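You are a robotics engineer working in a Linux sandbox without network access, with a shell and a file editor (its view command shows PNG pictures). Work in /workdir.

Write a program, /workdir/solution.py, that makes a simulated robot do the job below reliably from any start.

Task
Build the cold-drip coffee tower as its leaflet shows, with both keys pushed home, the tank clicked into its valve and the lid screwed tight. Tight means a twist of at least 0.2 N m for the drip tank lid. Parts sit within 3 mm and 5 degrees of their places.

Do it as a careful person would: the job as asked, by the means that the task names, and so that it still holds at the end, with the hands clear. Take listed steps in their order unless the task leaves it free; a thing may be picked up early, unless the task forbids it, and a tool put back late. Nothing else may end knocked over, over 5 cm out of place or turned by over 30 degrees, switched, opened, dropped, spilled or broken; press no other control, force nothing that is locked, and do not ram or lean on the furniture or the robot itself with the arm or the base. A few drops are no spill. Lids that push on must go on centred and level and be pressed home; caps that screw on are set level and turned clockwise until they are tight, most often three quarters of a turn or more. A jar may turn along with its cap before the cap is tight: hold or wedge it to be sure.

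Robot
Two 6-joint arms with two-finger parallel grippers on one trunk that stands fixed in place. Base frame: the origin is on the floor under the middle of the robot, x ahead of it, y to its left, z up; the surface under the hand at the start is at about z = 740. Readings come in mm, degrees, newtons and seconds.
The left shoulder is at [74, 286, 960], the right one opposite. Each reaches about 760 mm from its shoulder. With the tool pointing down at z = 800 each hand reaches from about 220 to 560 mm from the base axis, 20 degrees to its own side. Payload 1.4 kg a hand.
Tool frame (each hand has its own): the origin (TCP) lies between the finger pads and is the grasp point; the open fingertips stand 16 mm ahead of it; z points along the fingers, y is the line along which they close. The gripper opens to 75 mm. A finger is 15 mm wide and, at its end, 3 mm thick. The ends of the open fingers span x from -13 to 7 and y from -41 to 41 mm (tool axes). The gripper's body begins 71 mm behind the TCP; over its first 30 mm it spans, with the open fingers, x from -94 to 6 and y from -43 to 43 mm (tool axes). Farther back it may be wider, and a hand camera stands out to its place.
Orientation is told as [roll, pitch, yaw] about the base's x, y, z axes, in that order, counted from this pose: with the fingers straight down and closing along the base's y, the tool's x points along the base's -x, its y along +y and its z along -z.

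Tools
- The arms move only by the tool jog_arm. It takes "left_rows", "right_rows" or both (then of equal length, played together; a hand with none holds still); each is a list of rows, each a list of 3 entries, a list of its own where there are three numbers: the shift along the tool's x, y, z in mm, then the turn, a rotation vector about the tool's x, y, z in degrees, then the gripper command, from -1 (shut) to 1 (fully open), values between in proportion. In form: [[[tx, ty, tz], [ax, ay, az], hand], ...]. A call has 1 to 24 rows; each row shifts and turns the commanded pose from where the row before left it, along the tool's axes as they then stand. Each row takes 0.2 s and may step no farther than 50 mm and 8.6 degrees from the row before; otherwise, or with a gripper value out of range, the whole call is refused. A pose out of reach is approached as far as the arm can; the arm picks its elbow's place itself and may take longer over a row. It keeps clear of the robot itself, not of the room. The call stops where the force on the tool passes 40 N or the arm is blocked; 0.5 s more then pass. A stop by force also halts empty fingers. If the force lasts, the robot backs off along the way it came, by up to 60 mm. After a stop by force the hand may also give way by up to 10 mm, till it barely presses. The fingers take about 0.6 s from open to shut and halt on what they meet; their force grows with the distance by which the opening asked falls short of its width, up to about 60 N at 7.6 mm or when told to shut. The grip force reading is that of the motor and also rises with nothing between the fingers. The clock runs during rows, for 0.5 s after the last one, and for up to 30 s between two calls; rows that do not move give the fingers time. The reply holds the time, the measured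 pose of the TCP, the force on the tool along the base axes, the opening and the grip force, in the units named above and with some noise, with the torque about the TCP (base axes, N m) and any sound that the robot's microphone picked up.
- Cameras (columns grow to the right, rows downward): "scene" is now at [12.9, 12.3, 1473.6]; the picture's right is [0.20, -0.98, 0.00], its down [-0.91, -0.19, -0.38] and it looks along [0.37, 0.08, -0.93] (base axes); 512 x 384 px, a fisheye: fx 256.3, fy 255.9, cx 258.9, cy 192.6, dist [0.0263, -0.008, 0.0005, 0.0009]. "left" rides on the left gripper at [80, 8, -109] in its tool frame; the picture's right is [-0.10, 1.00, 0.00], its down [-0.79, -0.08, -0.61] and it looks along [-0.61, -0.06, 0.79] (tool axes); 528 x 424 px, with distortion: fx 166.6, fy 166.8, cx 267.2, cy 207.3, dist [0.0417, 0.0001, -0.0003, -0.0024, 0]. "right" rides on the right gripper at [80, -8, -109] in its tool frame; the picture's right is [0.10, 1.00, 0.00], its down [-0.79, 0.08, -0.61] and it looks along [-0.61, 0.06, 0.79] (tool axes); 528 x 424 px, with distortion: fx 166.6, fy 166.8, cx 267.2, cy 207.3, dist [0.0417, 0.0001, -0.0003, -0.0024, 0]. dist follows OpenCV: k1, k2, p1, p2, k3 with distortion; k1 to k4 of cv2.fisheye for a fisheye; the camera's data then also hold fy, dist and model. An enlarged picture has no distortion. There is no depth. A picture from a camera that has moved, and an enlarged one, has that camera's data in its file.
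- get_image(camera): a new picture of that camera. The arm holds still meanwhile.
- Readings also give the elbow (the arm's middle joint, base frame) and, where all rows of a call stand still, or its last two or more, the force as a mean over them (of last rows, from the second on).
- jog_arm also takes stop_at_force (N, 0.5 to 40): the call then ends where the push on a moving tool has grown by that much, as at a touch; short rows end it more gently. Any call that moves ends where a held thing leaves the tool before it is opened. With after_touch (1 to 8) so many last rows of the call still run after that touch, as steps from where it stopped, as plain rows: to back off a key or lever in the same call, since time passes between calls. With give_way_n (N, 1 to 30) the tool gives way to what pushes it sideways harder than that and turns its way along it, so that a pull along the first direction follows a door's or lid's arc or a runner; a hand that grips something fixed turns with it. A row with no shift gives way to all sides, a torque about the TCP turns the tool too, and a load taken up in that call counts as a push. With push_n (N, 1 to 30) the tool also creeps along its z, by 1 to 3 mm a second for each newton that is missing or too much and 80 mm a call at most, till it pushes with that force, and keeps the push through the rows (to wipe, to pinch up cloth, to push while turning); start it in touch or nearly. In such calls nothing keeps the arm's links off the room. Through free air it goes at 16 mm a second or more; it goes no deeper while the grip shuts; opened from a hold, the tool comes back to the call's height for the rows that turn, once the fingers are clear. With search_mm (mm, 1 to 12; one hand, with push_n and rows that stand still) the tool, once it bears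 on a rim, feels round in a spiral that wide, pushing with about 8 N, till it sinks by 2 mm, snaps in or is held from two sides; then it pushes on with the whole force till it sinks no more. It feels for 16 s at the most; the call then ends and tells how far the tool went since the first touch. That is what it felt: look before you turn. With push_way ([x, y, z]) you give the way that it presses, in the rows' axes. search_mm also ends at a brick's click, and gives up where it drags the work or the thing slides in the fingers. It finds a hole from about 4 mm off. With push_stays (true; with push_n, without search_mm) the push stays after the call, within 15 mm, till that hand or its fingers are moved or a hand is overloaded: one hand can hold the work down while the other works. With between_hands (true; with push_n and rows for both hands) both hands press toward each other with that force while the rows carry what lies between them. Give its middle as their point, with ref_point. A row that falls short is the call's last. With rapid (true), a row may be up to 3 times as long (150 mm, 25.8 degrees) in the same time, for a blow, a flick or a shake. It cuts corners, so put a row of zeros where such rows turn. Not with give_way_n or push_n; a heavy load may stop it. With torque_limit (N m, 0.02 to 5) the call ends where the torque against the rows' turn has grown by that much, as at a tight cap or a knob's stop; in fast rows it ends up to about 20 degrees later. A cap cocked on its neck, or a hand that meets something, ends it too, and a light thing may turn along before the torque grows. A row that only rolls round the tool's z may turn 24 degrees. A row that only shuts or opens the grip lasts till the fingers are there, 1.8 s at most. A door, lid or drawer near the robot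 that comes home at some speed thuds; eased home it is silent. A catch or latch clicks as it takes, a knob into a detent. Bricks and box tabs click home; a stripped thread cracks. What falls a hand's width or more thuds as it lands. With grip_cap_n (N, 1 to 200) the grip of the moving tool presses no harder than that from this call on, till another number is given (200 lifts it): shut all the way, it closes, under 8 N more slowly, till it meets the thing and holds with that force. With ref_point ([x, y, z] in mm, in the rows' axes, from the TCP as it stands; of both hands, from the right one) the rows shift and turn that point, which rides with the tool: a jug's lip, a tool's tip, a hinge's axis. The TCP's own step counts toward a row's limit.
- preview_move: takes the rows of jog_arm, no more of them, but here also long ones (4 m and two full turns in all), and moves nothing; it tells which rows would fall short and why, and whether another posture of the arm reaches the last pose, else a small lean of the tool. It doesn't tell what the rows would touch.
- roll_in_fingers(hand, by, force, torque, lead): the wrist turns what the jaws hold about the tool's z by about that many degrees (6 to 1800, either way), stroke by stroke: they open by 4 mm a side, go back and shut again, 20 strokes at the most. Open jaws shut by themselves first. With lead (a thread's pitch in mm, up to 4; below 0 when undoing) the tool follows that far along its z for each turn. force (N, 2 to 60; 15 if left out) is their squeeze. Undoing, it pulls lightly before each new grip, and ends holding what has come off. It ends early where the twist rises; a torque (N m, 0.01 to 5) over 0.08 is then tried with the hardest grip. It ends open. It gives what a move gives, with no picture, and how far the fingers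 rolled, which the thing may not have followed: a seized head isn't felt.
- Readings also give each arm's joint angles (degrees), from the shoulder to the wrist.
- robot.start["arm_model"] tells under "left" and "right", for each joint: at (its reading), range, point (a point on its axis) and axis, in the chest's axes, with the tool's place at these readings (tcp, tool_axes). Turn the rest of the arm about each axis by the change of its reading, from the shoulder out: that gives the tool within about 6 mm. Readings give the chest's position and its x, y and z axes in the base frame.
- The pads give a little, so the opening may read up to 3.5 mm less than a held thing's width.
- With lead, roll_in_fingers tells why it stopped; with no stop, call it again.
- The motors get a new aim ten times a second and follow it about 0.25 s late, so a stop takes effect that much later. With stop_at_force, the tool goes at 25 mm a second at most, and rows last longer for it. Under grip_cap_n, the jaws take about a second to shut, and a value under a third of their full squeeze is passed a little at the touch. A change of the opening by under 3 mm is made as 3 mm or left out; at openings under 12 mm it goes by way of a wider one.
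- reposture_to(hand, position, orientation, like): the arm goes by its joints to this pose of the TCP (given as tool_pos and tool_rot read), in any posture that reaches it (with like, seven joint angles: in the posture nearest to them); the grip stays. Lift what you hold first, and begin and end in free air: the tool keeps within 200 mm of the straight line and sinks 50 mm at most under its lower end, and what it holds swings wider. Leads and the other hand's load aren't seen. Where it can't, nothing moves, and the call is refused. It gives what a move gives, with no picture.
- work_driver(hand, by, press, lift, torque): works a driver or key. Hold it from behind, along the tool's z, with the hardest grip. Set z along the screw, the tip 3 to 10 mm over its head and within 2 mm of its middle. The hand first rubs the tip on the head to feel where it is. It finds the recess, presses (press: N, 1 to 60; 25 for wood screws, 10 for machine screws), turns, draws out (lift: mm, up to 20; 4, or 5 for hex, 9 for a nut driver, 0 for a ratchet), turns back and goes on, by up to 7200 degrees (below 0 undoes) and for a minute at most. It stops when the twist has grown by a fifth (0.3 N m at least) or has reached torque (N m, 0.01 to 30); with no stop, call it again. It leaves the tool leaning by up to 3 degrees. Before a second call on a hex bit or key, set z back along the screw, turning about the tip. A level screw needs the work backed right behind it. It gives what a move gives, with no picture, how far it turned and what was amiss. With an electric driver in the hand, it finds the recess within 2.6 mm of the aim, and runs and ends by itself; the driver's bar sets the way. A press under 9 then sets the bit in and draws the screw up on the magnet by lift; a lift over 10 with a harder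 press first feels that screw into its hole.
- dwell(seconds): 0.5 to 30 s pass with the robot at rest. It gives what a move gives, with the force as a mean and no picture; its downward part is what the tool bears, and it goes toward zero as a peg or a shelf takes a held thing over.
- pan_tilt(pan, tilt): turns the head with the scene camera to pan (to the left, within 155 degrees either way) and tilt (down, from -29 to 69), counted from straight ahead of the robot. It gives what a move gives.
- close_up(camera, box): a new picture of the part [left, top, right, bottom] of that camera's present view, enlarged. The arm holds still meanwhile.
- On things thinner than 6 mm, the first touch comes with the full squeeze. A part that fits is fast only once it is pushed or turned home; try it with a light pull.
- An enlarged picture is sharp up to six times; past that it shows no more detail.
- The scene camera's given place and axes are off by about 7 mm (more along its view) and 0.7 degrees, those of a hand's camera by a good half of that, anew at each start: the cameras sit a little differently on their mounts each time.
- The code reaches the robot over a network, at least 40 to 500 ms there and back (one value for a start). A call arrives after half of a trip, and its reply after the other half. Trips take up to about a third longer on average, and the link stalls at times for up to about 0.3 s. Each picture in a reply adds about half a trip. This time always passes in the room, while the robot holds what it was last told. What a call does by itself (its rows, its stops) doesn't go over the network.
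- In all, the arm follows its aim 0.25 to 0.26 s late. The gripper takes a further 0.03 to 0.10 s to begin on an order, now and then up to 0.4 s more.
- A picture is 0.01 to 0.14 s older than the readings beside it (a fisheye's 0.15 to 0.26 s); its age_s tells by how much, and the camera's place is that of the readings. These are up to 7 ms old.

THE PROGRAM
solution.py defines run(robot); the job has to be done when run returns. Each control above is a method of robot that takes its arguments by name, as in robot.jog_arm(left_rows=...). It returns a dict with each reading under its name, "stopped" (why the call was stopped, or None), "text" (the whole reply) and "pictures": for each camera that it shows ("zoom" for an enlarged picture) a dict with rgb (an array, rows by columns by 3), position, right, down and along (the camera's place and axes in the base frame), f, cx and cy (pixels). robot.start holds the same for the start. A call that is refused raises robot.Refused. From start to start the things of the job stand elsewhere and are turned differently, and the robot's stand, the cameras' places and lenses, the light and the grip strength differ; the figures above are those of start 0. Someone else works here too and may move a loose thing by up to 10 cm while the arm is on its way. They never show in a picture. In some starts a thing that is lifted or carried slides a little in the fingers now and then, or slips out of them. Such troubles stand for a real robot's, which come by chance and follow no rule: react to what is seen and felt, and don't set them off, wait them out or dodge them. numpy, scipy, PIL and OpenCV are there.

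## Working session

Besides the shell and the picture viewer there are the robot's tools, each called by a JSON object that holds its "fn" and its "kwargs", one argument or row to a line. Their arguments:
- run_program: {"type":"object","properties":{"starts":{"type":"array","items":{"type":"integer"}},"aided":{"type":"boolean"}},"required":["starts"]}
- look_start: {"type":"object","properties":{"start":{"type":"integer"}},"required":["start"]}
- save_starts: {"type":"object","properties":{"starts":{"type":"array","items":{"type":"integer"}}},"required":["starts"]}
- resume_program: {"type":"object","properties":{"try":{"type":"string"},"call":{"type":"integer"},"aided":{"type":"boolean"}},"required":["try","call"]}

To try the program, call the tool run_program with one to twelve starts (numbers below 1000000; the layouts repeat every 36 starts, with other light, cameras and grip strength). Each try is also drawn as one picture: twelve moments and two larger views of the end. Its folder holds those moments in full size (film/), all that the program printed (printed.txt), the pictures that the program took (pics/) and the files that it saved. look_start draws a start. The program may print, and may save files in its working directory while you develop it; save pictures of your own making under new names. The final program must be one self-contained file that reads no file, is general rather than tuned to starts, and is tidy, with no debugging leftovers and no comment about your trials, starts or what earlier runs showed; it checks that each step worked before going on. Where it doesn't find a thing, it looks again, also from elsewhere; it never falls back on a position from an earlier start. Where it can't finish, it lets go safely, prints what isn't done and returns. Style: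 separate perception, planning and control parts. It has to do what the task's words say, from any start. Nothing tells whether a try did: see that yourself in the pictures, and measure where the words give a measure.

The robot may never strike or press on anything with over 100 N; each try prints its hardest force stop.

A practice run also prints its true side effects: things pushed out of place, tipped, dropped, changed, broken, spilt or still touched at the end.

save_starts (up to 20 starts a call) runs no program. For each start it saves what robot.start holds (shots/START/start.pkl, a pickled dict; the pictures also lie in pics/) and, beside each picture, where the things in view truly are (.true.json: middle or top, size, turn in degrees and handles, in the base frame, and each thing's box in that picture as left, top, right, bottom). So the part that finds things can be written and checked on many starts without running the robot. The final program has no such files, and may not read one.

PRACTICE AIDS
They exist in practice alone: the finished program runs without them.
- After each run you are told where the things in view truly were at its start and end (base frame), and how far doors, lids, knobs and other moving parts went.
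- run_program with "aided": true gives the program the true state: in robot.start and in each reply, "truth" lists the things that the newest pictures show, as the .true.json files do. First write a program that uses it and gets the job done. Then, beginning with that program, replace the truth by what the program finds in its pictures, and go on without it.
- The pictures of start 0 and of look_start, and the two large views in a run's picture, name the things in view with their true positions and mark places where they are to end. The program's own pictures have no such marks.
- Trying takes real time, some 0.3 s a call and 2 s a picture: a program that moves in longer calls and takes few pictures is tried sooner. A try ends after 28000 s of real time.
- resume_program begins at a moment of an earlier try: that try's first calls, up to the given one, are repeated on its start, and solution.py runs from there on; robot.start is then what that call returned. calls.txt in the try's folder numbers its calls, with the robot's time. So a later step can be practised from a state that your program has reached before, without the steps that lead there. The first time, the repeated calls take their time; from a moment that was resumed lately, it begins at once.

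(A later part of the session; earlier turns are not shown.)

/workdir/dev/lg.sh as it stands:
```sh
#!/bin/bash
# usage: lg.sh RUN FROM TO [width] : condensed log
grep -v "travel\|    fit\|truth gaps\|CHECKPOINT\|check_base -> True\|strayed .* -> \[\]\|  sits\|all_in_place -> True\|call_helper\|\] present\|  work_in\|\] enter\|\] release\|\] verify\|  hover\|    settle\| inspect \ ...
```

{"fn": "run_program", "kwargs": {
  "starts": [0,1,2,5,7,8],
  "aided": true
}}

```text
start 0: the program ran to its end; ended at 1343 s after 755 calls; force stops 0; side effects: none; picture: runs/026_start0/film.png
truly, at the start (base frame, mm): coffee tower base middle [423.0, 50.0, 752.0], turned -102.0 degrees; stepped upright middle [498.0, 222.0, 754.0], turned -84.0 degrees; tusk key middle [268.0, 73.0, 751.0], turned -132.0 degrees; stepped upright middle [489.0, 309.0, 754.0], turned -84.0 degrees; tusk key middle [299.0, -306.0, 751.0], turned -90.0 degrees; wide shelf middle [465.0, 399.0, 753.0], turned 6.0 degrees; narrow shelf middle [585.0, 41.0, 745.0], turned 103.0 degrees; coffee carafe middle [452.0, -119.0, 776.0], turned -176.0 degrees; carafe funnel middle [262.0, -143.0, 749.0], turned -26.0 degrees; grounds chamber middle [421.0, -281.0, 780.0], turned 135.0 degrees; mesh filter middle [589.0, -154.0, 777.0], turned -10.0 degrees; drip spreader middle [280.0, -29.0, 748.0], turned 138.0 degrees; drip valve middle [548.0, -466.0, 762.0], turned 79.0 degrees; drip tank middle [357.0, -170.0, 769.0], turned 179.0 degrees; drip tank lid middle [414.0, -379.0, 747.0], turned -89.0 degrees; draining block middle [540.0, -305.0, 749.0], turned -90.0 degrees
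truly, at the end (base frame, mm): coffee tower base middle [423.0, 50.0, 752.0], turned -102.0 degrees; stepped upright middle [411.0, -7.0, 883.0], turned 168.0 degrees; tusk key middle [241.0, 308.0, 748.0], turned -19.0 degrees; stepped upright middle [435.0, 107.0, 883.0], turned 168.0 degrees; tusk key middle [410.0, -7.0, 1008.0], turned -102.0 degrees; wide shelf middle [423.0, 50.0, 872.0], turned -102.0 degrees; narrow shelf middle [422.0, 50.0, 992.0], turned 78.0 degrees; coffee carafe middle [422.0, 51.0, 792.0], turned -159.0 degrees; carafe funnel middle [422.0, 50.0, 829.0], turned 1.0 degrees; grounds chamber middle [423.0, 50.0, 897.0], turned 155.0 degrees; mesh filter middle [423.0, 50.0, 918.0], turned -7.0 degrees; drip spreader middle [424.0, 50.0, 938.0], turned 112.0 degrees; drip valve middle [548.0, -466.0, 762.0], turned 79.0 degrees; drip tank middle [357.0, -170.0, 769.0], turned 179.0 degrees; drip tank lid middle [414.0, -379.0, 747.0], turned -89.0 degrees; biscuit railing middle [285.0, -570.0, 764.0], turned -90.0 degrees
seating the upright: the left arm was stopped on its way
seating the spreader: the spreader is not where it was
seating the key: the key is not home
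seating the key: the key is out of reach
seating the key: the key is out of reach
seating the key: the key is out of reach
seating the key: the key is out of reach
seating the key: the key is out of reach
Not done: seating the key; seating the valve; screwing the lid on; seating the tank; clearing the hands.
end at step 13, t 1319 real 1492

start 1: the program ran to its end; ended at 2662 s after 1475 calls; force stops 0; side effects: none; picture: runs/026_start1/film.png
truly, at the start (base frame, mm): coffee tower base middle [383.0, 145.0, 752.0], turned 83.0 degrees; stepped upright middle [431.0, 324.0, 754.0], turned -86.0 degrees; tusk key middle [249.0, 312.0, 751.0], turned -136.0 degrees; stepped upright middle [425.0, 412.0, 754.0], turned -86.0 degrees; tusk key middle [283.0, 195.0, 751.0], turned -87.0 degrees; wide shelf middle [405.0, 502.0, 753.0], turned 4.0 degrees; narrow shelf middle [600.0, 56.0, 745.0], turned -87.0 degrees; coffee carafe middle [493.0, -109.0, 776.0], turned -85.0 degrees; carafe funnel middle [361.0, -54.0, 749.0], turned -95.0 degrees; grounds chamber middle [577.0, -151.0, 785.0], turned -82.0 degrees; mesh filter middle [421.0, -337.0, 777.0], turned 52.0 degrees; drip spreader middle [263.0, 21.0, 748.0], turned -101.0 degrees; drip valve middle [503.0, -363.0, 762.0], turned -35.0 degrees; drip tank middle [342.0, -185.0, 769.0], turned 78.0 degrees; drip tank lid middle [513.0, 8.0, 747.0], turned 31.0 degrees; biscuit railing middle [285.0, -470.0, 764.0], turned -90.0 degrees
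truly, at the end (base frame, mm): coffee tower base middle [397.0, 168.0, 752.0], turned 90.0 degrees; stepped upright middle [397.0, 110.0, 883.0], turned -180.0 degrees; tusk key middle [396.0, 225.0, 1008.0], turned 90.0 degrees; stepped upright middle [396.0, 226.0, 883.0], turned -180.0 degrees; tusk key middle [396.0, 110.0, 1008.0], turned -90.0 degrees; wide shelf middle [396.0, 168.0, 872.0], turned -90.0 degrees; narrow shelf middle [396.0, 168.0, 992.0], turned 90.0 degrees; coffee carafe middle [396.0, 167.0, 792.0], turned -54.0 degrees; carafe funnel middle [396.0, 167.0, 829.0], turned -63.0 degrees; grounds chamber middle [395.0, 168.0, 897.0], turned -107.0 degrees; mesh filter middle [394.0, 168.0, 918.0], turned 81.0 degrees; drip spreader middle [395.0, 168.0, 938.0], turned -117.0 degrees; drip valve middle [396.0, 168.0, 993.0], turned 23.0 degrees; drip tank middle [335.0, -60.0, 769.0], turned 46.0 degrees; drip tank lid middle [369.0, -95.0, 769.0], turned 45.0 degrees; biscuit railing middle [285.0, -570.0, 764.0], turned -90.0 degrees
seating the narrow shelf: the fingers missed the narrow shelf
seating the key: the key does not go in
seating the key: the key does not go in
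seating the key: the key does not go in
seating the key: the key does not go in
screwing the lid on: the lid does not go in
screwing the lid on: the lid slipped out
screwing the lid on: the lid is not to be seen
screwing the lid on: the lid is not to be seen
screwing the lid on: the lid is not to be seen
screwing the lid on: the lid is not to be seen
Not done: screwing the lid on; seating the tank; clearing the hands.
end at step 15, t 2662 real 3713

start 2: the program ran to its end; ended at 1193 s after 599 calls; force stops 0; side effects: none; picture: runs/026_start2/film.png
truly, at the start (base frame, mm): coffee tower base middle [380.0, -25.0, 752.0], turned -90.0 degrees; stepped upright middle [424.0, 151.0, 754.0], turned -99.0 degrees; tusk key middle [192.0, -31.0, 751.0], turned -92.0 degrees; stepped upright middle [438.0, 238.0, 754.0], turned -99.0 degrees; tusk key middle [428.0, -174.0, 751.0], turned -46.0 degrees; wide shelf middle [438.0, 331.0, 753.0], turned -9.0 degrees; narrow shelf middle [576.0, 19.0, 745.0], turned 7.0 degrees; coffee carafe middle [263.0, -220.0, 776.0], turned 128.0 degrees; carafe funnel middle [247.0, -112.0, 749.0], turned -148.0 degrees; grounds chamber middle [610.0, -193.0, 780.0], turned -63.0 degrees; mesh filter middle [362.0, -252.0, 777.0], turned 46.0 degrees; drip spreader middle [400.0, -508.0, 748.0], turned -87.0 degrees; drip valve middle [499.0, -181.0, 762.0], turned -16.0 degrees; drip tank middle [387.0, -361.0, 769.0], turned -128.0 degrees; drip tank lid middle [262.0, -321.0, 747.0], turned 50.0 degrees; batten rest middle [422.0, 246.0, 744.0], turned -99.0 degrees
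truly, at the end (base frame, mm): coffee tower base middle [380.0, -25.0, 752.0], turned -90.0 degrees; stepped upright middle [380.0, -83.0, 883.0], turned -180.0 degrees; tusk key middle [452.0, 9.0, 761.0], turned 71.0 degrees; stepped upright middle [380.0, 33.0, 883.0], turned -180.0 degrees; tusk key middle [428.0, -174.0, 751.0], turned -46.0 degrees; wide shelf middle [380.0, -25.0, 872.0], turned 90.0 degrees; narrow shelf middle [380.0, -25.0, 992.0], turned -90.0 degrees; coffee carafe middle [380.0, -24.0, 792.0], turned 177.0 degrees; carafe funnel middle [380.0, -24.0, 829.0], turned -178.0 degrees; grounds chamber middle [380.0, -24.0, 897.0], turned -19.0 degrees; mesh filter middle [381.0, -24.0, 918.0], turned 87.0 degrees; drip spreader middle [380.0, -24.0, 938.0], turned 63.0 degrees; drip valve middle [499.0, -181.0, 762.0], turned -16.0 degrees; drip tank middle [387.0, -361.0, 769.0], turned -128.0 degrees; drip tank lid middle [262.0, -321.0, 747.0], turned 50.0 degrees; biscuit railing middle [235.0, -620.0, 764.0], turned -90.0 degrees
seating the key: the key is not home
seating the key: the key is out of reach
seating the key: the key is out of reach
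seating the key: the key is out of reach
seating the key: the key is out of reach
seating the key: the key is out of reach
Not done: seating the key; seating the key; seating the valve; screwing the lid on; seating the tank; clearing the hands.
end at step 12, t 1150 real 1269

start 5: the program ran to its end; ended at 1742 s after 1046 calls; force stops 0; side effects: none; picture: runs/026_start5/film.png
truly, at the start (base frame, mm): coffee tower base middle [430.0, -17.0, 752.0], turned 4.0 degrees; stepped upright middle [395.0, 123.0, 754.0], turned -95.0 degrees; tusk key middle [378.0, -296.0, 751.0], turned 99.0 degrees; stepped upright middle [403.0, 211.0, 754.0], turned -95.0 degrees; tusk key middle [283.0, -48.0, 751.0], turned 172.0 degrees; wide shelf middle [398.0, 304.0, 753.0], turned -5.0 degrees; narrow shelf middle [667.0, -25.0, 745.0], turned -129.0 degrees; coffee carafe middle [276.0, -177.0, 776.0], turned -120.0 degrees; carafe funnel middle [531.0, -180.0, 749.0], turned -91.0 degrees; grounds chamber middle [466.0, -545.0, 780.0], turned 137.0 degrees; mesh filter middle [417.0, -363.0, 777.0], turned 98.0 degrees; drip spreader middle [342.0, -393.0, 748.0], turned -95.0 degrees; drip valve middle [335.0, -539.0, 762.0], turned -139.0 degrees; drip tank middle [410.0, -176.0, 769.0], turned -167.0 degrees; drip tank lid middle [460.0, -272.0, 747.0], turned 179.0 degrees; draining block middle [540.0, -405.0, 749.0], turned -90.0 degrees
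truly, at the end (base frame, mm): coffee tower base middle [430.0, -17.0, 752.0], turned 4.0 degrees; stepped upright middle [488.0, -13.0, 883.0], turned -86.0 degrees; tusk key middle [373.0, -22.0, 1008.0], turned -176.0 degrees; stepped upright middle [372.0, -22.0, 883.0], turned -86.0 degrees; tusk key middle [283.0, -178.0, 751.0], turned -92.0 degrees; wide shelf middle [430.0, -18.0, 872.0], turned 4.0 degrees; narrow shelf middle [430.0, -18.0, 992.0], turned -176.0 degrees; coffee carafe middle [429.0, -17.0, 792.0], turned -101.0 degrees; grounds chamber middle [431.0, -18.0, 897.0], turned -102.0 degrees; mesh filter middle [431.0, -19.0, 918.0], turned -172.0 degrees; drip spreader middle [431.0, -19.0, 938.0], turned 57.0 degrees; drip valve middle [335.0, -539.0, 762.0], turned -139.0 degrees; drip tank middle [410.0, -176.0, 769.0], turned -167.0 degrees; drip tank lid middle [460.0, -272.0, 747.0], turned 179.0 degrees; biscuit railing middle [285.0, -670.0, 764.0], turned -90.0 degrees; tree trunk biscuit middle [360.0, -715.0, 783.0], turned -90.0 degrees
seating the key: the key could not be got hold of rightly
seating the key: the key could not be got hold of rightly
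seating the key: the key could not be got hold of rightly
seating the key: the key could not be got hold of rightly
seating the key: the key could not be got hold of rightly
seating the key: the key could not be got hold of rightly
Not done: seating the key; seating the valve; screwing the lid on; seating the tank; clearing the hands.
end at step 13, t 1742 real 1749

start 7: the program ran to its end; ended at 1473 s after 986 calls; force stops 0; side effects: none; picture: runs/026_start7/film.png
truly, at the start (base frame, mm): coffee tower base middle [426.0, 100.0, 752.0], turned -96.0 degrees; stepped upright middle [444.0, 267.0, 754.0], turned -95.0 degrees; tusk key middle [461.0, -147.0, 751.0], turned -85.0 degrees; stepped upright middle [451.0, 355.0, 754.0], turned -95.0 degrees; tusk key middle [468.0, -71.0, 751.0], turned 58.0 degrees; wide shelf middle [445.0, 448.0, 753.0], turned -5.0 degrees; narrow shelf middle [690.0, 138.0, 745.0], turned 112.0 degrees; coffee carafe middle [559.0, -8.0, 776.0], turned 135.0 degrees; carafe funnel middle [339.0, -223.0, 749.0], turned 54.0 degrees; grounds chamber middle [521.0, -186.0, 780.0], turned -165.0 degrees; mesh filter middle [425.0, -239.0, 777.0], turned -145.0 degrees; drip spreader middle [405.0, -329.0, 748.0], turned 170.0 degrees; drip valve middle [561.0, -378.0, 762.0], turned 22.0 degrees; drip tank middle [685.0, -174.0, 769.0], turned -3.0 degrees; drip tank lid middle [354.0, -121.0, 747.0], turned -21.0 degrees; biscuit railing middle [335.0, -520.0, 764.0], turned -90.0 degrees
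truly, at the end (base frame, mm): coffee tower base middle [435.0, 108.0, 752.0], turned -92.0 degrees; stepped upright middle [433.0, 51.0, 883.0], turned 178.0 degrees; tusk key middle [433.0, 51.0, 1008.0], turned -92.0 degrees; stepped upright middle [437.0, 167.0, 883.0], turned 178.0 degrees; tusk key middle [437.0, 189.0, 1008.0], turned 89.0 degrees; wide shelf middle [435.0, 109.0, 872.0], turned -92.0 degrees; narrow shelf middle [435.0, 109.0, 992.0], turned 88.0 degrees; coffee carafe middle [434.0, 109.0, 792.0], turned 133.0 degrees; carafe funnel middle [433.0, 109.0, 829.0], turned 97.0 degrees; grounds chamber middle [434.0, 109.0, 897.0], turned -123.0 degrees; mesh filter middle [435.0, 110.0, 918.0], turned -85.0 degrees; drip spreader middle [435.0, 109.0, 938.0], turned 166.0 degrees; drip valve middle [561.0, -378.0, 762.0], turned 22.0 degrees; drip tank middle [685.0, -174.0, 769.0], turned -3.0 degrees; drip tank lid middle [354.0, -121.0, 747.0], turned -21.0 degrees; biscuit railing middle [335.0, -620.0, 764.0], turned -90.0 degrees
seating the key: the key does not go in
seating the key: the key does not go in
seating the key: the key does not go in
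seating the key: the key is not home
seating the key: the key is out of reach
seating the key: the key is out of reach
seating the key: the key is out of reach
seating the key: the key is out of reach
seating the key: the key is out of reach
Not done: seating the key; seating the valve; screwing the lid on; seating the tank; clearing the hands.
end at step 13, t 1447 real 1993

start 8: the program ran to its end; ended at 1783 s after 993 calls; force stops 0; side effects: gb back tipped; gb rack was pushed out of place; gb back was pushed out of place; picture: runs/026_start8/film.png
truly, at the start (base frame, mm): coffee tower base middle [463.0, 155.0, 752.0], turned -86.0 degrees; stepped upright middle [433.0, 318.0, 754.0], turned -88.0 degrees; tusk key middle [325.0, 119.0, 751.0], turned -70.0 degrees; stepped upright middle [429.0, 406.0, 754.0], turned -88.0 degrees; tusk key middle [361.0, 15.0, 751.0], turned -96.0 degrees; wide shelf middle [411.0, 497.0, 753.0], turned 2.0 degrees; narrow shelf middle [725.0, 125.0, 745.0], turned -139.0 degrees; coffee carafe middle [601.0, -30.0, 776.0], turned 176.0 degrees; carafe funnel middle [342.0, -81.0, 749.0], turned 149.0 degrees; grounds chamber middle [586.0, 75.0, 780.0], turned -32.0 degrees; mesh filter middle [327.0, -160.0, 777.0], turned 155.0 degrees; drip spreader middle [459.0, -36.0, 748.0], turned -13.0 degrees; drip valve middle [519.0, -133.0, 762.0], turned 128.0 degrees; drip tank middle [482.0, -333.0, 769.0], turned -111.0 degrees; drip tank lid middle [436.0, -221.0, 747.0], turned -2.0 degrees; biscuit railing middle [335.0, -470.0, 764.0], turned -90.0 degrees
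truly, at the end (base frame, mm): coffee tower base middle [463.0, 155.0, 752.0], turned -86.0 degrees; stepped upright middle [467.0, 97.0, 883.0], turned -176.0 degrees; tusk key middle [459.0, 213.0, 1008.0], turned 93.0 degrees; stepped upright middle [459.0, 213.0, 883.0], turned -175.0 degrees; tusk key middle [467.0, 98.0, 1008.0], turned -86.0 degrees; wide shelf middle [463.0, 155.0, 872.0], turned -86.0 degrees; narrow shelf middle [463.0, 155.0, 992.0], turned -86.0 degrees; coffee carafe middle [463.0, 155.0, 792.0], turned -165.0 degrees; carafe funnel middle [462.0, 155.0, 829.0], turned -177.0 degrees; grounds chamber middle [462.0, 156.0, 897.0], turned -13.0 degrees; mesh filter middle [462.0, 157.0, 918.0], turned -157.0 degrees; drip spreader middle [463.0, 156.0, 938.0], turned -56.0 degrees; drip valve middle [464.0, 155.0, 993.0], turned -132.0 degrees; drip tank middle [464.0, 155.0, 1049.0], turned -164.0 degrees; drip tank lid middle [464.0, 155.0, 1095.0], turned -21.0 degrees; biscuit railing middle [259.0, -516.0, 764.0], turned -76.0 degrees
seating the valve: the valve slipped out
seating the valve: the left arm was stopped on its way
end at step 17, t 1783 real 2095
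```

```bash
cd /workdir; ls runs | tail -8; dev/lg.sh 026_start0 12 15 200 | head -90
```

```text
024_start5
025_start0
026_start0
026_start1
026_start2
026_start5
026_start7
026_start8
[529] ===== 12 seating the key
[536] stopover [[0.63,right,Grasp],[0.70,right,Grasp],[0.83,right,Grasp],[0.91,right,Grasp]] -> [[1.00,right,Grasp],Hold(right t15 w16@[11.4 0. 22.6] c1.1 o36)] 
[536] pick -> Hold(right t15 w16@[11.4 0. 22.6] c0.9 o36) 
[538] sight right key -> True 
[544] shut right 40 -> 15.1 37.9
[544] close_in right key Grasp [0. 0.3 1. ] openings 74.9 15.1
[546] check_grip right -> 0.66 
[546] pick key Hold(right t15 w16@[11.4 0. 22.6] c0.9 o36) openings 74.9 15.1
[546] stopover [[0.00,right,Grasp]] -> [[0.00,right,Grasp],Hold(right t8 w16@[11.1 -0.4 24.6] c0.2 o36)] 
[549] check_grip right -> 0.80 
[554] let_go right 36.30 [-0.1 0. 1. ] openings 74.9 36.2
[554] set_down key Hold(right t8 w16@[11.1 -0.4 24.6] c0.2 o36) openings 74.9 36.2
[554] pick -> Hold(left t42 w16@[13.2 0. 21.9] c2.1 o36) 
[560] sight left key -> True 
[562] shut left 40 -> 15.1 38.7
[562] close_in left key Grasp [-0.7 -0. 0.7] openings 15.1 74.9
[564] check_grip left -> 0.67 
[564] pick key Hold(left t42 w16@[13.2 0. 21.9] c2.1 o36) openings 15.1 74.9
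[564] fetch key Purpose -> Hold(left t45 w16@[14.3 -0.2 21.1] c2.9 o28) openings 15.1 74.9
[567] check_grip left -> 0.69 
[569] watch_with right -> True off 50.2 aside [0. -2.3 -0.4] turn [0.7 -5.2 -0.7] F [-2.1 -1.4 0. ]
[572] gauge 28 -> [0.56,0.71] off 55.1 aside [0. -3.8 6.7] turn [0.7 2.4 -0.4] F [-2.1 -1.4 0. ]
[576] gauge 28 -> [0.60,0.75] off 32.7 aside [0. -0.9 1. ] turn [-0.1 0.5 -0.2] F [-0.5 -1.9 1.4]
[583] settle left P[396.1 -50.5 1019.2] [39.3 1.4 -12.3] 0.70 [0.2 1. 0. ] -> 0.94 
[586] advance 12 1.00 -> False off 26.4 aside [0. 0.1 0.4] turn [-0. -0.5 0.1] F [-1. -1.9 2.2]
[587] stir 1.50 1.00 off 24.5 aside [0. -0.9 0.1] turn [0. -1. 0.1] F [-1.6 -6.9 3.7]
[594] advance 12 1.00 -> False off 14.0 aside [0. 0.2 0.1] turn [-0.3 -0.7 0.2] F [0.6 -2.1 2.1]
[595] stir 3.00 1.00 off 11.5 aside [0. -0.3 -0.4] turn [0. -0.9 0.2] F [-1.5 -2.5 1.7]
[596] advance 12 1.00 -> True off 10.3 aside [0. -0.6 0. ] turn [-0.1 -0.9 0.2] F [-1.6 -2.9 1.9]
[600] let_go left 28.30 [0.1 0.7 0.7] base openings 28.1 74.9
[603] inspect -> 0.57 off 9.4 aside [0. 0.6 0.6] turn [-1.1 -1.3 -0.5] F [0.8 2.5 -1. ]
[616] settle left P[405.4 -14. 1027.2] [0. 0. 10.] -> 0.69 
[617] shut left 45 -> 25.0 40.5
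[619] squeeze_home Seat openings 54.0 74.9
[619] DONE 12 seating the key: call 619 (+90) t 1182 real 1246
[619] ===== 13 seating the key
[624] stopover [[0.40,right,Grasp],[1.65,left,Grasp]] -> [[1.65,left,Grasp],Hold(left t30 w16@[15.6 0. 22.7] c2.5 o36)] 
[624] pick -> Hold(left t30 w16@[15.6 0. 22.7] c1.1 o36) 
[627] sight left key -> True 
[629] shut left 40 -> 15.1 38.1
[629] close_in left key Grasp [0.3 0.4 0.9] openings 15.1 74.9
[631] check_grip left -> 0.62 
[631] pick key Hold(left t30 w16@[15.6 0. 22.7] c1.1 o36) openings 15.1 74.9
[631] stopover [[0.00,left,Grasp]] -> [[0.00,left,Grasp],Hold(left t33 w16@[17.1 -0.4 19.9] c2.1 o36)] 
[634] check_grip left -> 0.70 
[639] let_go left 36.30 [0. 0. 1.] openings 36.2 74.9
[639] set_down key Hold(left t33 w16@[17.1 -0.4 19.9] c2.1 o36) openings 36.2 74.9
[639] pick -> Hold(left t30 w14@[14. -1.6 26.9] c2.0 o34) 
[642] sight left key -> True 
[645] shut left 40 -> 13.0 35.8
[645] close_in left key Grasp [-0.2 0.2 1. ] openings 13.0 74.9
[647] check_grip left -> 0.66 
[647] pick key Hold(left t30 w14@[14. -1.6 26.9] c2.0 o34) openings 13.0 74.9
[647] fetch key Purpose -> Hold(left t32 w14@[13.4 2.8 28.6] c3.6 o26) openings 13.0 74.9
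[650] check_grip left -> 0.68 
[652] watch_with right -> True off 47.2 aside [-0. 1.1 1.8] turn [-5.6 -0.1 -0.3] F [0.3 -1.2 0.7]
[655] gauge 28 -> [0.51,0.77] off 49.5 aside [-0. -3.8 -1.9] turn [-2.8 0.2 -1.2] F [0.3 -1.2 0.7]
[659] gauge 28 -> [0.53,0.77] off 30.8 aside [-0. -1.1 -1.8] turn [-4.4 0.1 -0.3] F [0. 1.8 -1.8]
[665] settle left P[441. 150.6 1027.1] [12.1 -34.6 21.1] 0.70 [-0.2 -1. 0. ] -> 0.68 
[670] advance 12 1.00 -> True off 13.0 aside [0. -0.5 -0.2] turn [-0.4 -0.3 -0.1] F [1.5 -0.1 -1.6]
[674] let_go left 26.20 [-0.5 0.1 0.8] base openings 25.9 74.9
[677] inspect -> 0.69 off 16.5 aside [-0. -0.1 1.4] turn [-1.9 0.5 0.1] F [-0.4 0.5 0.6]
[690] settle left P[433.6 117. 1027.2] [0. 0. 10.] -> 6.22 
[691] shut left 45 -> 10.6 43.0
[692] SOUND heard: thud
[693] squeeze_home Seat TROUBLE the key is not home
[693] PRINT seating the key: the key is not home
[704] strayed [TableMap] -> [key] 
[704] look_for_lost TableMap 
[704] review 
[707] pick TROUBLE the key is out of reach
[707] fetch key Purpose TROUBLE the key is out of reach
[707] PRINT seating the key: the key is out of reach
[716] look_for_lost TableMap 
[716] review 
[719] pick TROUBLE the key is out of reach
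[719] fetch key Purpose TROUBLE the key is out of reach
[719] PRINT seating the key: the key is out of reach
[728] look_for_lost TableMap 
[728] review 
[731] pick TROUBLE the key is out of reach
[731] fetch key Purpose TROUBLE the key is out of reach
[731] PRINT seating the key: the key is out of reach
[740] look_for_lost TableMap 
[740] review 
[743] pick TROUBLE the key is out of reach
[743] fetch key Purpose TROUBLE the key is out of reach
[743] PRINT seating the key: the key is out of reach
[752] look_for_lost TableMap 
[752] review 
```

```bash
cd /workdir; cat src/70_hands.py src/75_fitter.py
```

```text
# =============================================================================
# Control: handling parts
# =============================================================================

SQUEEZE = {'wood': 60, 'glass': 45, 'black': 35, 'steel': 30, 'red': 30, 'pale': 40, 'brass': 30}


class Hands:
    """Takes parts, passes them on and sets them down."""

    def __init__(self, scene, eyes, driver):
        self.scene, self.eyes, self.driver = scene, eyes, driver

    @staticmethod
    def grasp_of(arm):
        """The grasp that a hand truly has."""
        return Grasp(arm.held.pose.inv(), arm.opening + 1.2, slack=3.5, spare=arm.spare)

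    def fetch(self, part, purpose):
        """Gets a part into a hand that can use it, and gives the hold for its purpose."""
        planned = None
        for _ in range(8):
            planner, arm = Planner(self.scene, part, purpose), self.scene.holder(part)
            if arm is None:
                self.make_room(part)
                planned = planner.pick()
                self.pick(part, planned)
                continue
            grasp = self.grasp_of(arm)
            hold = purpose.hold(arm, grasp) if purpose.accepts(grasp) else None
            if hold:
                return hold
            if planned and purpose.hold(planned.arm, planned.grasp):
                self.scene.blame(part, planned.arm, planned.grasp.pose)
            self.change_hold(part, planner, [(0.0, arm, grasp)])
        raise Trouble('the %s could not be got hold of rightly' % part.name)

    def bring_near(self, part, purpose):
        """Moves a part across the table till a hand can take it straight from there for its purpose."""
        for _ in range(3):
            arm = self.scene.holder(part)
            if arm is None and purpose.ways(table_site(self.scene, part, part.world())):
                return
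            self.shift(part, purpose)
        raise Trouble('the %s could not be brought within reach' % part.name)

    def shift(self, part, purpose):
        """Moves a part to a bare place before the robot, and if it can be, to one that suits its purpose."""
        planner = Planner(self.scene, part, purpose)
        if self.scene.holder(part) is None:
            self.make_room(part)
            planner.changes = [planner.stopover]
            self.pick(part, planner.any_pick())
        arm = self.scene.holder(part)
        found = planner.anywhere([(0.0, arm, self.grasp_of(arm))])
        if not found:
            raise Trouble('there is no room to set the %s down' % part.name)
        self.set_down(part, found[1])

    def make_room(self, part):
        """Sets aside whatever keeps the hands from a part."""
        for other in in_the_way(self.scene, part):
            planner = Planner(self.scene, other, Purpose([], [], []))
            self.pick(other, planner.any_pick())
            self.empty(self.scene.holder(other))

    def empty(self, arm):
        """Sets down what a hand holds."""
        self.forget_if_empty(arm)
        if arm.held:
            self.shift(arm.held, Purpose([], [], []))

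    def change_hold(self, part, planner, holders):
        for change in planner.changes:
            found = change(holders)
            if found and change == planner.handover:
                return self.hand_over(part, holders[0][1], *found[1:])
            if found:
                return self.set_down(part, found[1])
        return self.shift(part, planner.purpose)

    def pick(self, part, hold):
        arm, driver = hold.arm, self.driver
        driver.park(self.scene.other(arm))
        part.put(hold.pose)
        driver.travel_to(arm, hold.tool.shifted(hold.away * Site.STANDOFF), hold.opening)
        if not self.eyes.sight(arm, part):
            raise Trouble('the %s is not where it was' % part.name)
        self.close_in(arm, part, hold.grasp, hold.away)
        driver.glide(arm, arm.tool.pose.shifted(Z * 35), pace=7.0)
        self.confirm(arm)

    def close_in(self, arm, part, grasp, away):
        """Brings an open hand that is before a part into a grasp, and shuts it."""
        driver, tool = self.driver, part.world() @ grasp.pose
        arrived = driver.glide(arm, tool.shifted(away * 35), tool, pace=8.0)
        if arrived and driver.settle(arm, tool, Z * 10, within=1.3, rounds=5) < 6:
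            driver.shut(arm, SQUEEZE[COLOURS[part.name]])
        if not -4.5 < arm.opening - grasp.width < 2:
            self.scene.blame(part, arm, grasp.pose)
            driver.open(arm, grasp.opening(12))
            driver.glide(arm, tool.shifted(away * Site.STANDOFF))
            raise Trouble('the fingers missed the %s' % part.name)
        off = arm.tool.pose.local(tool.p) * (1, 0, 1)
        arm.held, arm.spare = part, grasp.spare
        part.parent, part.pose = arm.grip, Pose(off) @ grasp.pose.inv()

    def forget_if_empty(self, arm):
        """Notes a part as lost if the fingers that held it have shut."""
        if arm.held and self.driver.reply['stopped']:
            self.driver.shut(arm, SQUEEZE[COLOURS[arm.held.name]])
        if arm.held and arm.opening < 3:
            part, arm.held = arm.held, None
            self.scene.lose(part)
            return part
        return None

    def check_held(self, arm):
        part = self.forget_if_empty(arm)
        if part:
            raise Trouble('the %s slipped out' % part.name)

    def confirm(self, arm):
        """Makes sure that a hand still has its part, and finds how it lies in the fingers."""
        self.check_held(arm)
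        if self.eyes.check_grip(arm) < 0.55:
            self.eyes.check_grip(arm, loosely=3.0)

    def let_go(self, arm, opening, away, parent=None):
        part, arm.held = arm.held, None
        part.attach(parent)
        self.driver.open(arm, opening)
        self.driver.glide(arm, arm.tool.pose.shifted(away * Site.STANDOFF), pace=8.0)

    def set_down(self, part, hold):
        arm, driver = hold.arm, self.driver
        driver.travel_to(arm, hold.tool.shifted(Z * 35))
        self.confirm(arm)
        tool = hold.pose @ part.pose.inv()
        driver.glide(arm, tool.shifted(Z * 4), pace=6.0)
        driver.lean({arm: driver.aim_for(arm, tool.shifted(-Z), -2.5 * Z)}, 5)
        driver.relax(arm, carrying=False)
        self.let_go(arm, hold.opening, hold.away)
        part.put(hold.pose.shifted((part.world().p - hold.pose.p) * (1, 1, 0)))

    def hand_over(self, part, giver, angles, take):
        taker, driver = self.scene.other(giver), self.driver
        driver.park(taker)
        driver.travel(giver, angles)
        self.confirm(giver)
        driver.travel_to(taker, backed(part.world() @ take.pose, Site.STANDOFF), take.opening(20))
        self.eyes.gauge(giver, [], part.world()(take.pose.p), 75, taker)
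        opening = self.grasp_of(giver).opening(12)
        self.close_in(taker, part, take, -(part.world() @ take.pose).R[:, 2])
        giver.held = None
        driver.open(giver, opening)
        driver.glide(giver, backed(giver.tool.pose, Site.STANDOFF))
        self.confirm(taker)
        driver.park(giver)

    def squeeze_home(self, seat):
        """Shuts a hand on a key's head and its upright, so that the tower feels nothing of the push."""
        key, driver, base = seat.part, self.driver, self.scene.base
        purpose = Purpose([Site(self.scene, key, base.world() @ seat.pose)], self.scene.arms, ASTRIDE)
        ways = purpose.ways()
        if not ways:
            raise Trouble('no hand reaches the key')
        hold = purpose.hold(*ways[0][1:])
        arm, hosts = hold.arm, [part for part in self.scene.carried(base) if part.name in seat.hosts]
        driver.park(self.scene.other(arm))
        driver.travel_to(arm, hold.tool.shifted(hold.away * 40), hold.opening)
        self.eyes.inspect([arm], key, hosts, hold.pose.p, 60)
        driver.glide(arm, hold.tool, pace=6.0)
        driver.settle(arm, hold.tool, Z * 10, within=0.8)
        driver.shut(arm, 45)
        squeezed = arm.opening
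        driver.open(arm, hold.opening)
        driver.glide(arm, hold.tool.shifted(hold.away * Site.STANDOFF))
        if squeezed < 20:
            seat.part = None
            self.scene.lose(key)
        if not 20 <= squeezed < 26.5:
            self.scene.blame(key, arm, hold.grasp.pose)
            raise Trouble('the key is not home')
        key.pose, seat.fast = seat.pose, True


# =============================================================================
# Control: putting parts into their seats
# =============================================================================

class Fitting:
    """One part on its way into its seat on a root, which is the base or the tank.

    The part's distance from its seat is called its offset.
    """

    FORCE = 2.0
    NOSE = NONE

    def __init__(self, job, hold, root):
        self.scene, self.eyes, self.driver, self.hands = job.scene, job.eyes, job.driver, job.hands
        self.hold, self.arm, self.seat, self.part, self.root = hold, hold.arm, hold.seat, hold.arm.held, root
        self.place = (root.world().inv() @ hold.pose).shifted(self.seat.way * self.seat.short)
        self.hosts = [part for part in self.scene.carried(root) if part.name in self.seat.hosts]
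        self.radius = 100 if 'shelf' in self.part.name else 55
        self.helper = None

    def way(self):
        return self.root.world().R @ self.seat.way

    def pose_at(self, offset):
        return self.root.world() @ self.place.shifted(-self.seat.way * offset)

    def tool_at(self, offset):
        return self.pose_at(offset) @ self.part.pose.inv()

    def miss(self):
        """From the part's nose to where that is in the seat."""
        return self.pose_at(0)(self.NOSE) - self.part.world()(self.NOSE)

    def offset(self):
        return float(self.way() @ self.miss())

    def aside(self):
        return self.miss() - self.way() * self.offset()

    def aims(self, pose, force):
        """The aims that keep the part at a pose while its nose presses with a force."""
        return {self.arm: self.driver.aim_for(self.arm, pose @ self.part.pose.inv(), force, self.part.pose(self.NOSE))}

    def play(self, aims):
        self.driver.play({arm: [aim[arm] for aim in aims] for arm in aims[0]})

    def watch_with(self, arm, extra):
        """Brings an arm's camera to where it sees the seat from another side than the other does, if it can."""
        other = self.scene.other(arm)
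        rim = self.pose_at(self.seat.rims[-1] + 3)(self.NOSE)
        points = rim + self.part.shape.half[:2].max() * np.array([X, -X, Y, -Y]) * 0.5
        angles = lookout(self.scene, arm, points, [other.tool.pose(other.lens)], extra)
        if angles is not None:
            self.driver.travel(arm, angles, OPEN)
        return angles is not None

    def call_helper(self):
        other = self.scene.other(self.arm)
        way = [self.tool_at(self.seat.depth * share) for share in (0, 0.5)]
        way.append(way[0].shifted(self.hold.away * Site.STANDOFF))
        extra = [piece for q in map(self.arm.solve, way) if q is not None for piece in arm_pieces(self.arm, q, OPEN)]
        if other.held is None and self.watch_with(other, extra):
            self.helper = other

    def gauge(self, rim):
        self.hands.check_held(self.arm)
        return self.eyes.gauge(self.arm, self.hosts, self.pose_at(rim + 8)(self.NOSE), self.radius, self.helper)

    def hover(self, rim):
        """Lines the part up just before a rim."""
        self.driver.glide(self.arm, self.tool_at(rim + 5), pace=4.0)
        self.gauge(rim)
        self.driver.settle(self.arm, self.tool_at(rim + 3), self.part.pose(self.NOSE), 0.7, self.way())

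    def advance(self, offset, force):
        """Presses on toward an offset for as long as the part moves; says whether it got there."""
        for _ in range(12):
            before = self.offset()
            self.driver.lean(self.aims(self.pose_at(max(before - 2.5, offset - 1)), self.way() * force))
            self.hands.check_held(self.arm)
            if self.offset() < offset + 1 or self.offset() > before - 0.7:
                break
        return self.offset() < offset + 1

    def stir(self, size, force):
        """Presses, and meanwhile circles the nose and twists the part to and fro."""
        pose, across, aims = self.pose_at(self.offset() - 1), turn_onto(Z, self.way()), []
        for k in range(1, 17):
            swell, out = math.sin(math.pi * k / 16) ** 0.5, across @ rz(45 * k) @ X
            turned = pose.turned(rot(self.way() * swell * sind(100 * k)), pose(self.NOSE))
            aims.append(self.aims(turned.shifted(out * size * swell), (self.way() + 0.4 * out * swell) * force))
        self.play(aims)

    def work_in(self, offset, force):
        """Presses toward an offset, and stirs where the part sticks; says whether it got there."""
        for size in (0.0, 1.5, 3.0):
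            if size:
                self.stir(size, force)
            if self.advance(offset, force):
                return True
        return False

    def past(self, rim):
        """The offset at which the part has surely passed a rim."""
        return rim - min(5.5, 0.6 * rim)

    def enter(self, rim):
        for _ in range(3):
            self.hover(rim)
            if self.work_in(self.past(rim), self.FORCE):
                return
            self.driver.glide(self.arm, self.tool_at(rim + 8), pace=4.0)
            self.gauge(rim)
        raise Trouble('the %s does not go in' % self.part.name)

    def present(self):
        if norm(self.aside()) < 8 and -5 < self.offset() < self.seat.depth + 20:
            self.driver.glide(self.arm, self.tool_at(self.seat.depth + 20), pace=4.0)
        else:
            self.driver.travel_to(self.arm, self.tool_at(self.seat.depth + 20))
        self.hands.confirm(self.arm)
        self.call_helper()
        if self.gauge(self.seat.depth)[1] < 0.35:
            raise Trouble('the place for the %s is not as it was' % self.part.name)

    def go_home(self):
        short = self.seat.short
        if self.offset() > short + 5:
            self.driver.glide(self.arm, self.tool_at(short + (0 if short else 2)), pace=4.0)
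        if not short:
            self.advance(-3, 3.0)
        if self.offset() > short + 2.5 and not self.work_in(short + 1.5, 1.5 * self.FORCE):
            raise Trouble('the %s does not go all the way in' % self.part.name)

    def release(self):
        self.driver.relax(self.arm, carrying=bool(self.seat.short))
        self.hands.let_go(self.arm, self.hold.opening, self.hold.away, self.root)
        self.part.pose, self.seat.part = self.place, self.part

    def inspect(self):
        arms = [self.arm] + ([self.helper] if self.helper else [])
        return self.eyes.inspect(arms, self.part, self.hosts, self.pose_at(8)(self.NOSE), self.radius + 10)

    def sits(self):
        return norm(self.miss()) < 4 and angle_between(self.part.pose.R[:, 2], self.place.R[:, 2]) < 6

    def verify(self):
        """Looks whether the part sits rightly; if it doesn't, it counts as loose again."""
        support = self.inspect()
        if support < 0.45 or not self.sits():
            self.part.pose = self.place
            self.watch_with(self.arm, [])
            support = self.inspect()
        if support < 0.3 or not self.sits():
            self.part.attach(None)
            self.seat.part = None
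            if support < 0.3:
                self.scene.lose(self.part)
            raise Trouble('the %s does not sit in its place' % self.part.name)
        self.part.pose = self.place

    def withdraw(self):
        """Takes the part, or the empty hand, back out of the tower."""
        if self.arm.held:
            self.scene.blame(self.part, self.arm, self.part.pose.inv())
            self.driver.glide(self.arm, self.tool_at(self.seat.depth + 20), pace=4.0)
        else:
            self.driver.glide(self.arm, self.arm.tool.pose.shifted(self.hold.away * Site.STANDOFF))

    def run(self):
        self.present()
        try:
            for rim in self.seat.rims:
                self.enter(rim)
            self.go_home()
        except Trouble:
            self.withdraw()
            raise
        self.release()
        self.verify()


class KeyFitting(Fitting):
    """A key is slid most of the way in, gently, since the tower is light; then it is squeezed home."""

    FORCE = 1.0
    NOSE = np.array([-21.0, 0.0, 4.0])

    def past(self, rim):
        return self.seat.short + 2

    def go_home(self):
        self.driver.glide(self.arm, self.tool_at(self.seat.short), pace=3.0)

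    def verify(self):
        self.part.pose = self.place.shifted(-self.seat.way * self.seat.short)
        self.inspect()


class TankFitting(Fitting):
    """The tank is pressed ever harder till it clicks into the valve."""

    def __init__(self, job, hold, root):
        super().__init__(job, hold, root)
        self.clicks = self.driver.clicks

    def clicked(self):
        return self.driver.clicks > self.clicks

    def go_home(self):
        super().go_home()
        for force in range(7, 36, 4):
            if not self.clicked():
                self.driver.lean(self.aims(self.pose_at(0), self.way() * force), 4)
                self.hands.check_held(self.arm)
        self.driver.lean(self.aims(self.pose_at(0), self.way()), 8)
        if not self.clicked():
            raise Trouble('the tank does not click into the valve')

    def verify(self):
        """The click has shown that the tank is home."""


class LidFitting(Fitting):
    """The lid is set on the tank, which the other hand holds against it, and screwed tight stroke by stroke."""

    TIGHT, GRIP, STEP, THREAD = 0.45, 28, 10.0, 4.0

    def __init__(self, job, hold, root, stroke):
        super().__init__(job, hold, root)
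        self.helper, self.stroke = self.scene.holder(root), stroke
        self.stance = self.helper.q

    def aims(self, pose, force):
        aim = self.stance + self.driver.burden(self.helper, self.stance)
        against = self.helper.strain(self.stance, -force, self.helper.tool.pose.local(pose.p))
        steady = self.helper.place(self.stance) @ self.helper.tool.pose.inv() @ pose
        return {**super().aims(steady, force), self.helper: aim + against}

    def gauge(self, rim):
        self.hands.check_held(self.helper)
        return super().gauge(rim)

    def twist(self):
        """The torque with which the wrist turns the lid clockwise."""
        return float(-self.arm.side * (self.driver.aim[self.arm] - self.arm.q)[5] * STIFFNESS[5])

    def swing(self, angles, offset, force):
        """Turns the hand clockwise round the tank's axis through these angles, counted from the start of a stroke."""
        self.play([self.aims(self.pose_at(offset) @ Pose(R=rz(-angle)), self.way() * force) for angle in angles])

    def screw(self, force):
        """Makes one stroke, or the part of it till the lid is tight; tells its angle."""
        angle, offset = 0.0, self.offset()
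        while angle < self.stroke and self.twist() < self.TIGHT:
            step = self.STEP if self.twist() < 0.2 else 2.5
            self.swing(angle + step * np.array([0.5, 1.0]), offset, force)
            for arm in (self.arm, self.helper):
                self.hands.check_held(arm)
            angle += step
        return angle

    def reach_back(self, angle, level):
        """Lets go of the lid at the end of a stroke, and takes it again at the start of one."""
        self.driver.relax(self.arm, self.helper)
        self.driver.open(self.arm, OPEN)
        self.swing([*np.linspace(angle, 0, 16), 0, 0], level, 0.0)
        self.driver.shut(self.arm, self.GRIP)

    def go_home(self):
        self.advance(-3, 3.0)
        self.driver.shut(self.arm, self.GRIP)
        level = self.offset() + 1
        angle = turned = self.screw(3.0)
        if self.twist() >= self.TIGHT:
            self.swing(np.linspace(angle, -15, 20), level, 1.0)
            raise Trouble('the lid is cocked on its neck')
        while self.twist() < self.TIGHT:
            if turned > 1200:
                raise Trouble('the lid does not get tight')
            self.reach_back(angle, level)
            angle = self.screw(1.0)
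            turned += angle

    def withdraw(self):
        """Lifts the lid off; one that has caught its thread stays on the tank."""
        super().withdraw()
        if self.arm.held and self.helper.held and self.offset() < 8:
            self.release()

    def release(self):
        self.driver.relax(self.arm, self.helper)
        self.hands.let_go(self.arm, OPEN, -self.way(), self.root)
        self.part.pose, self.seat.part = self.place.shifted(-self.THREAD * Z), self.part

    def verify(self):
        """The twist has shown that the lid is tight."""
        self.seat.fast = True
```

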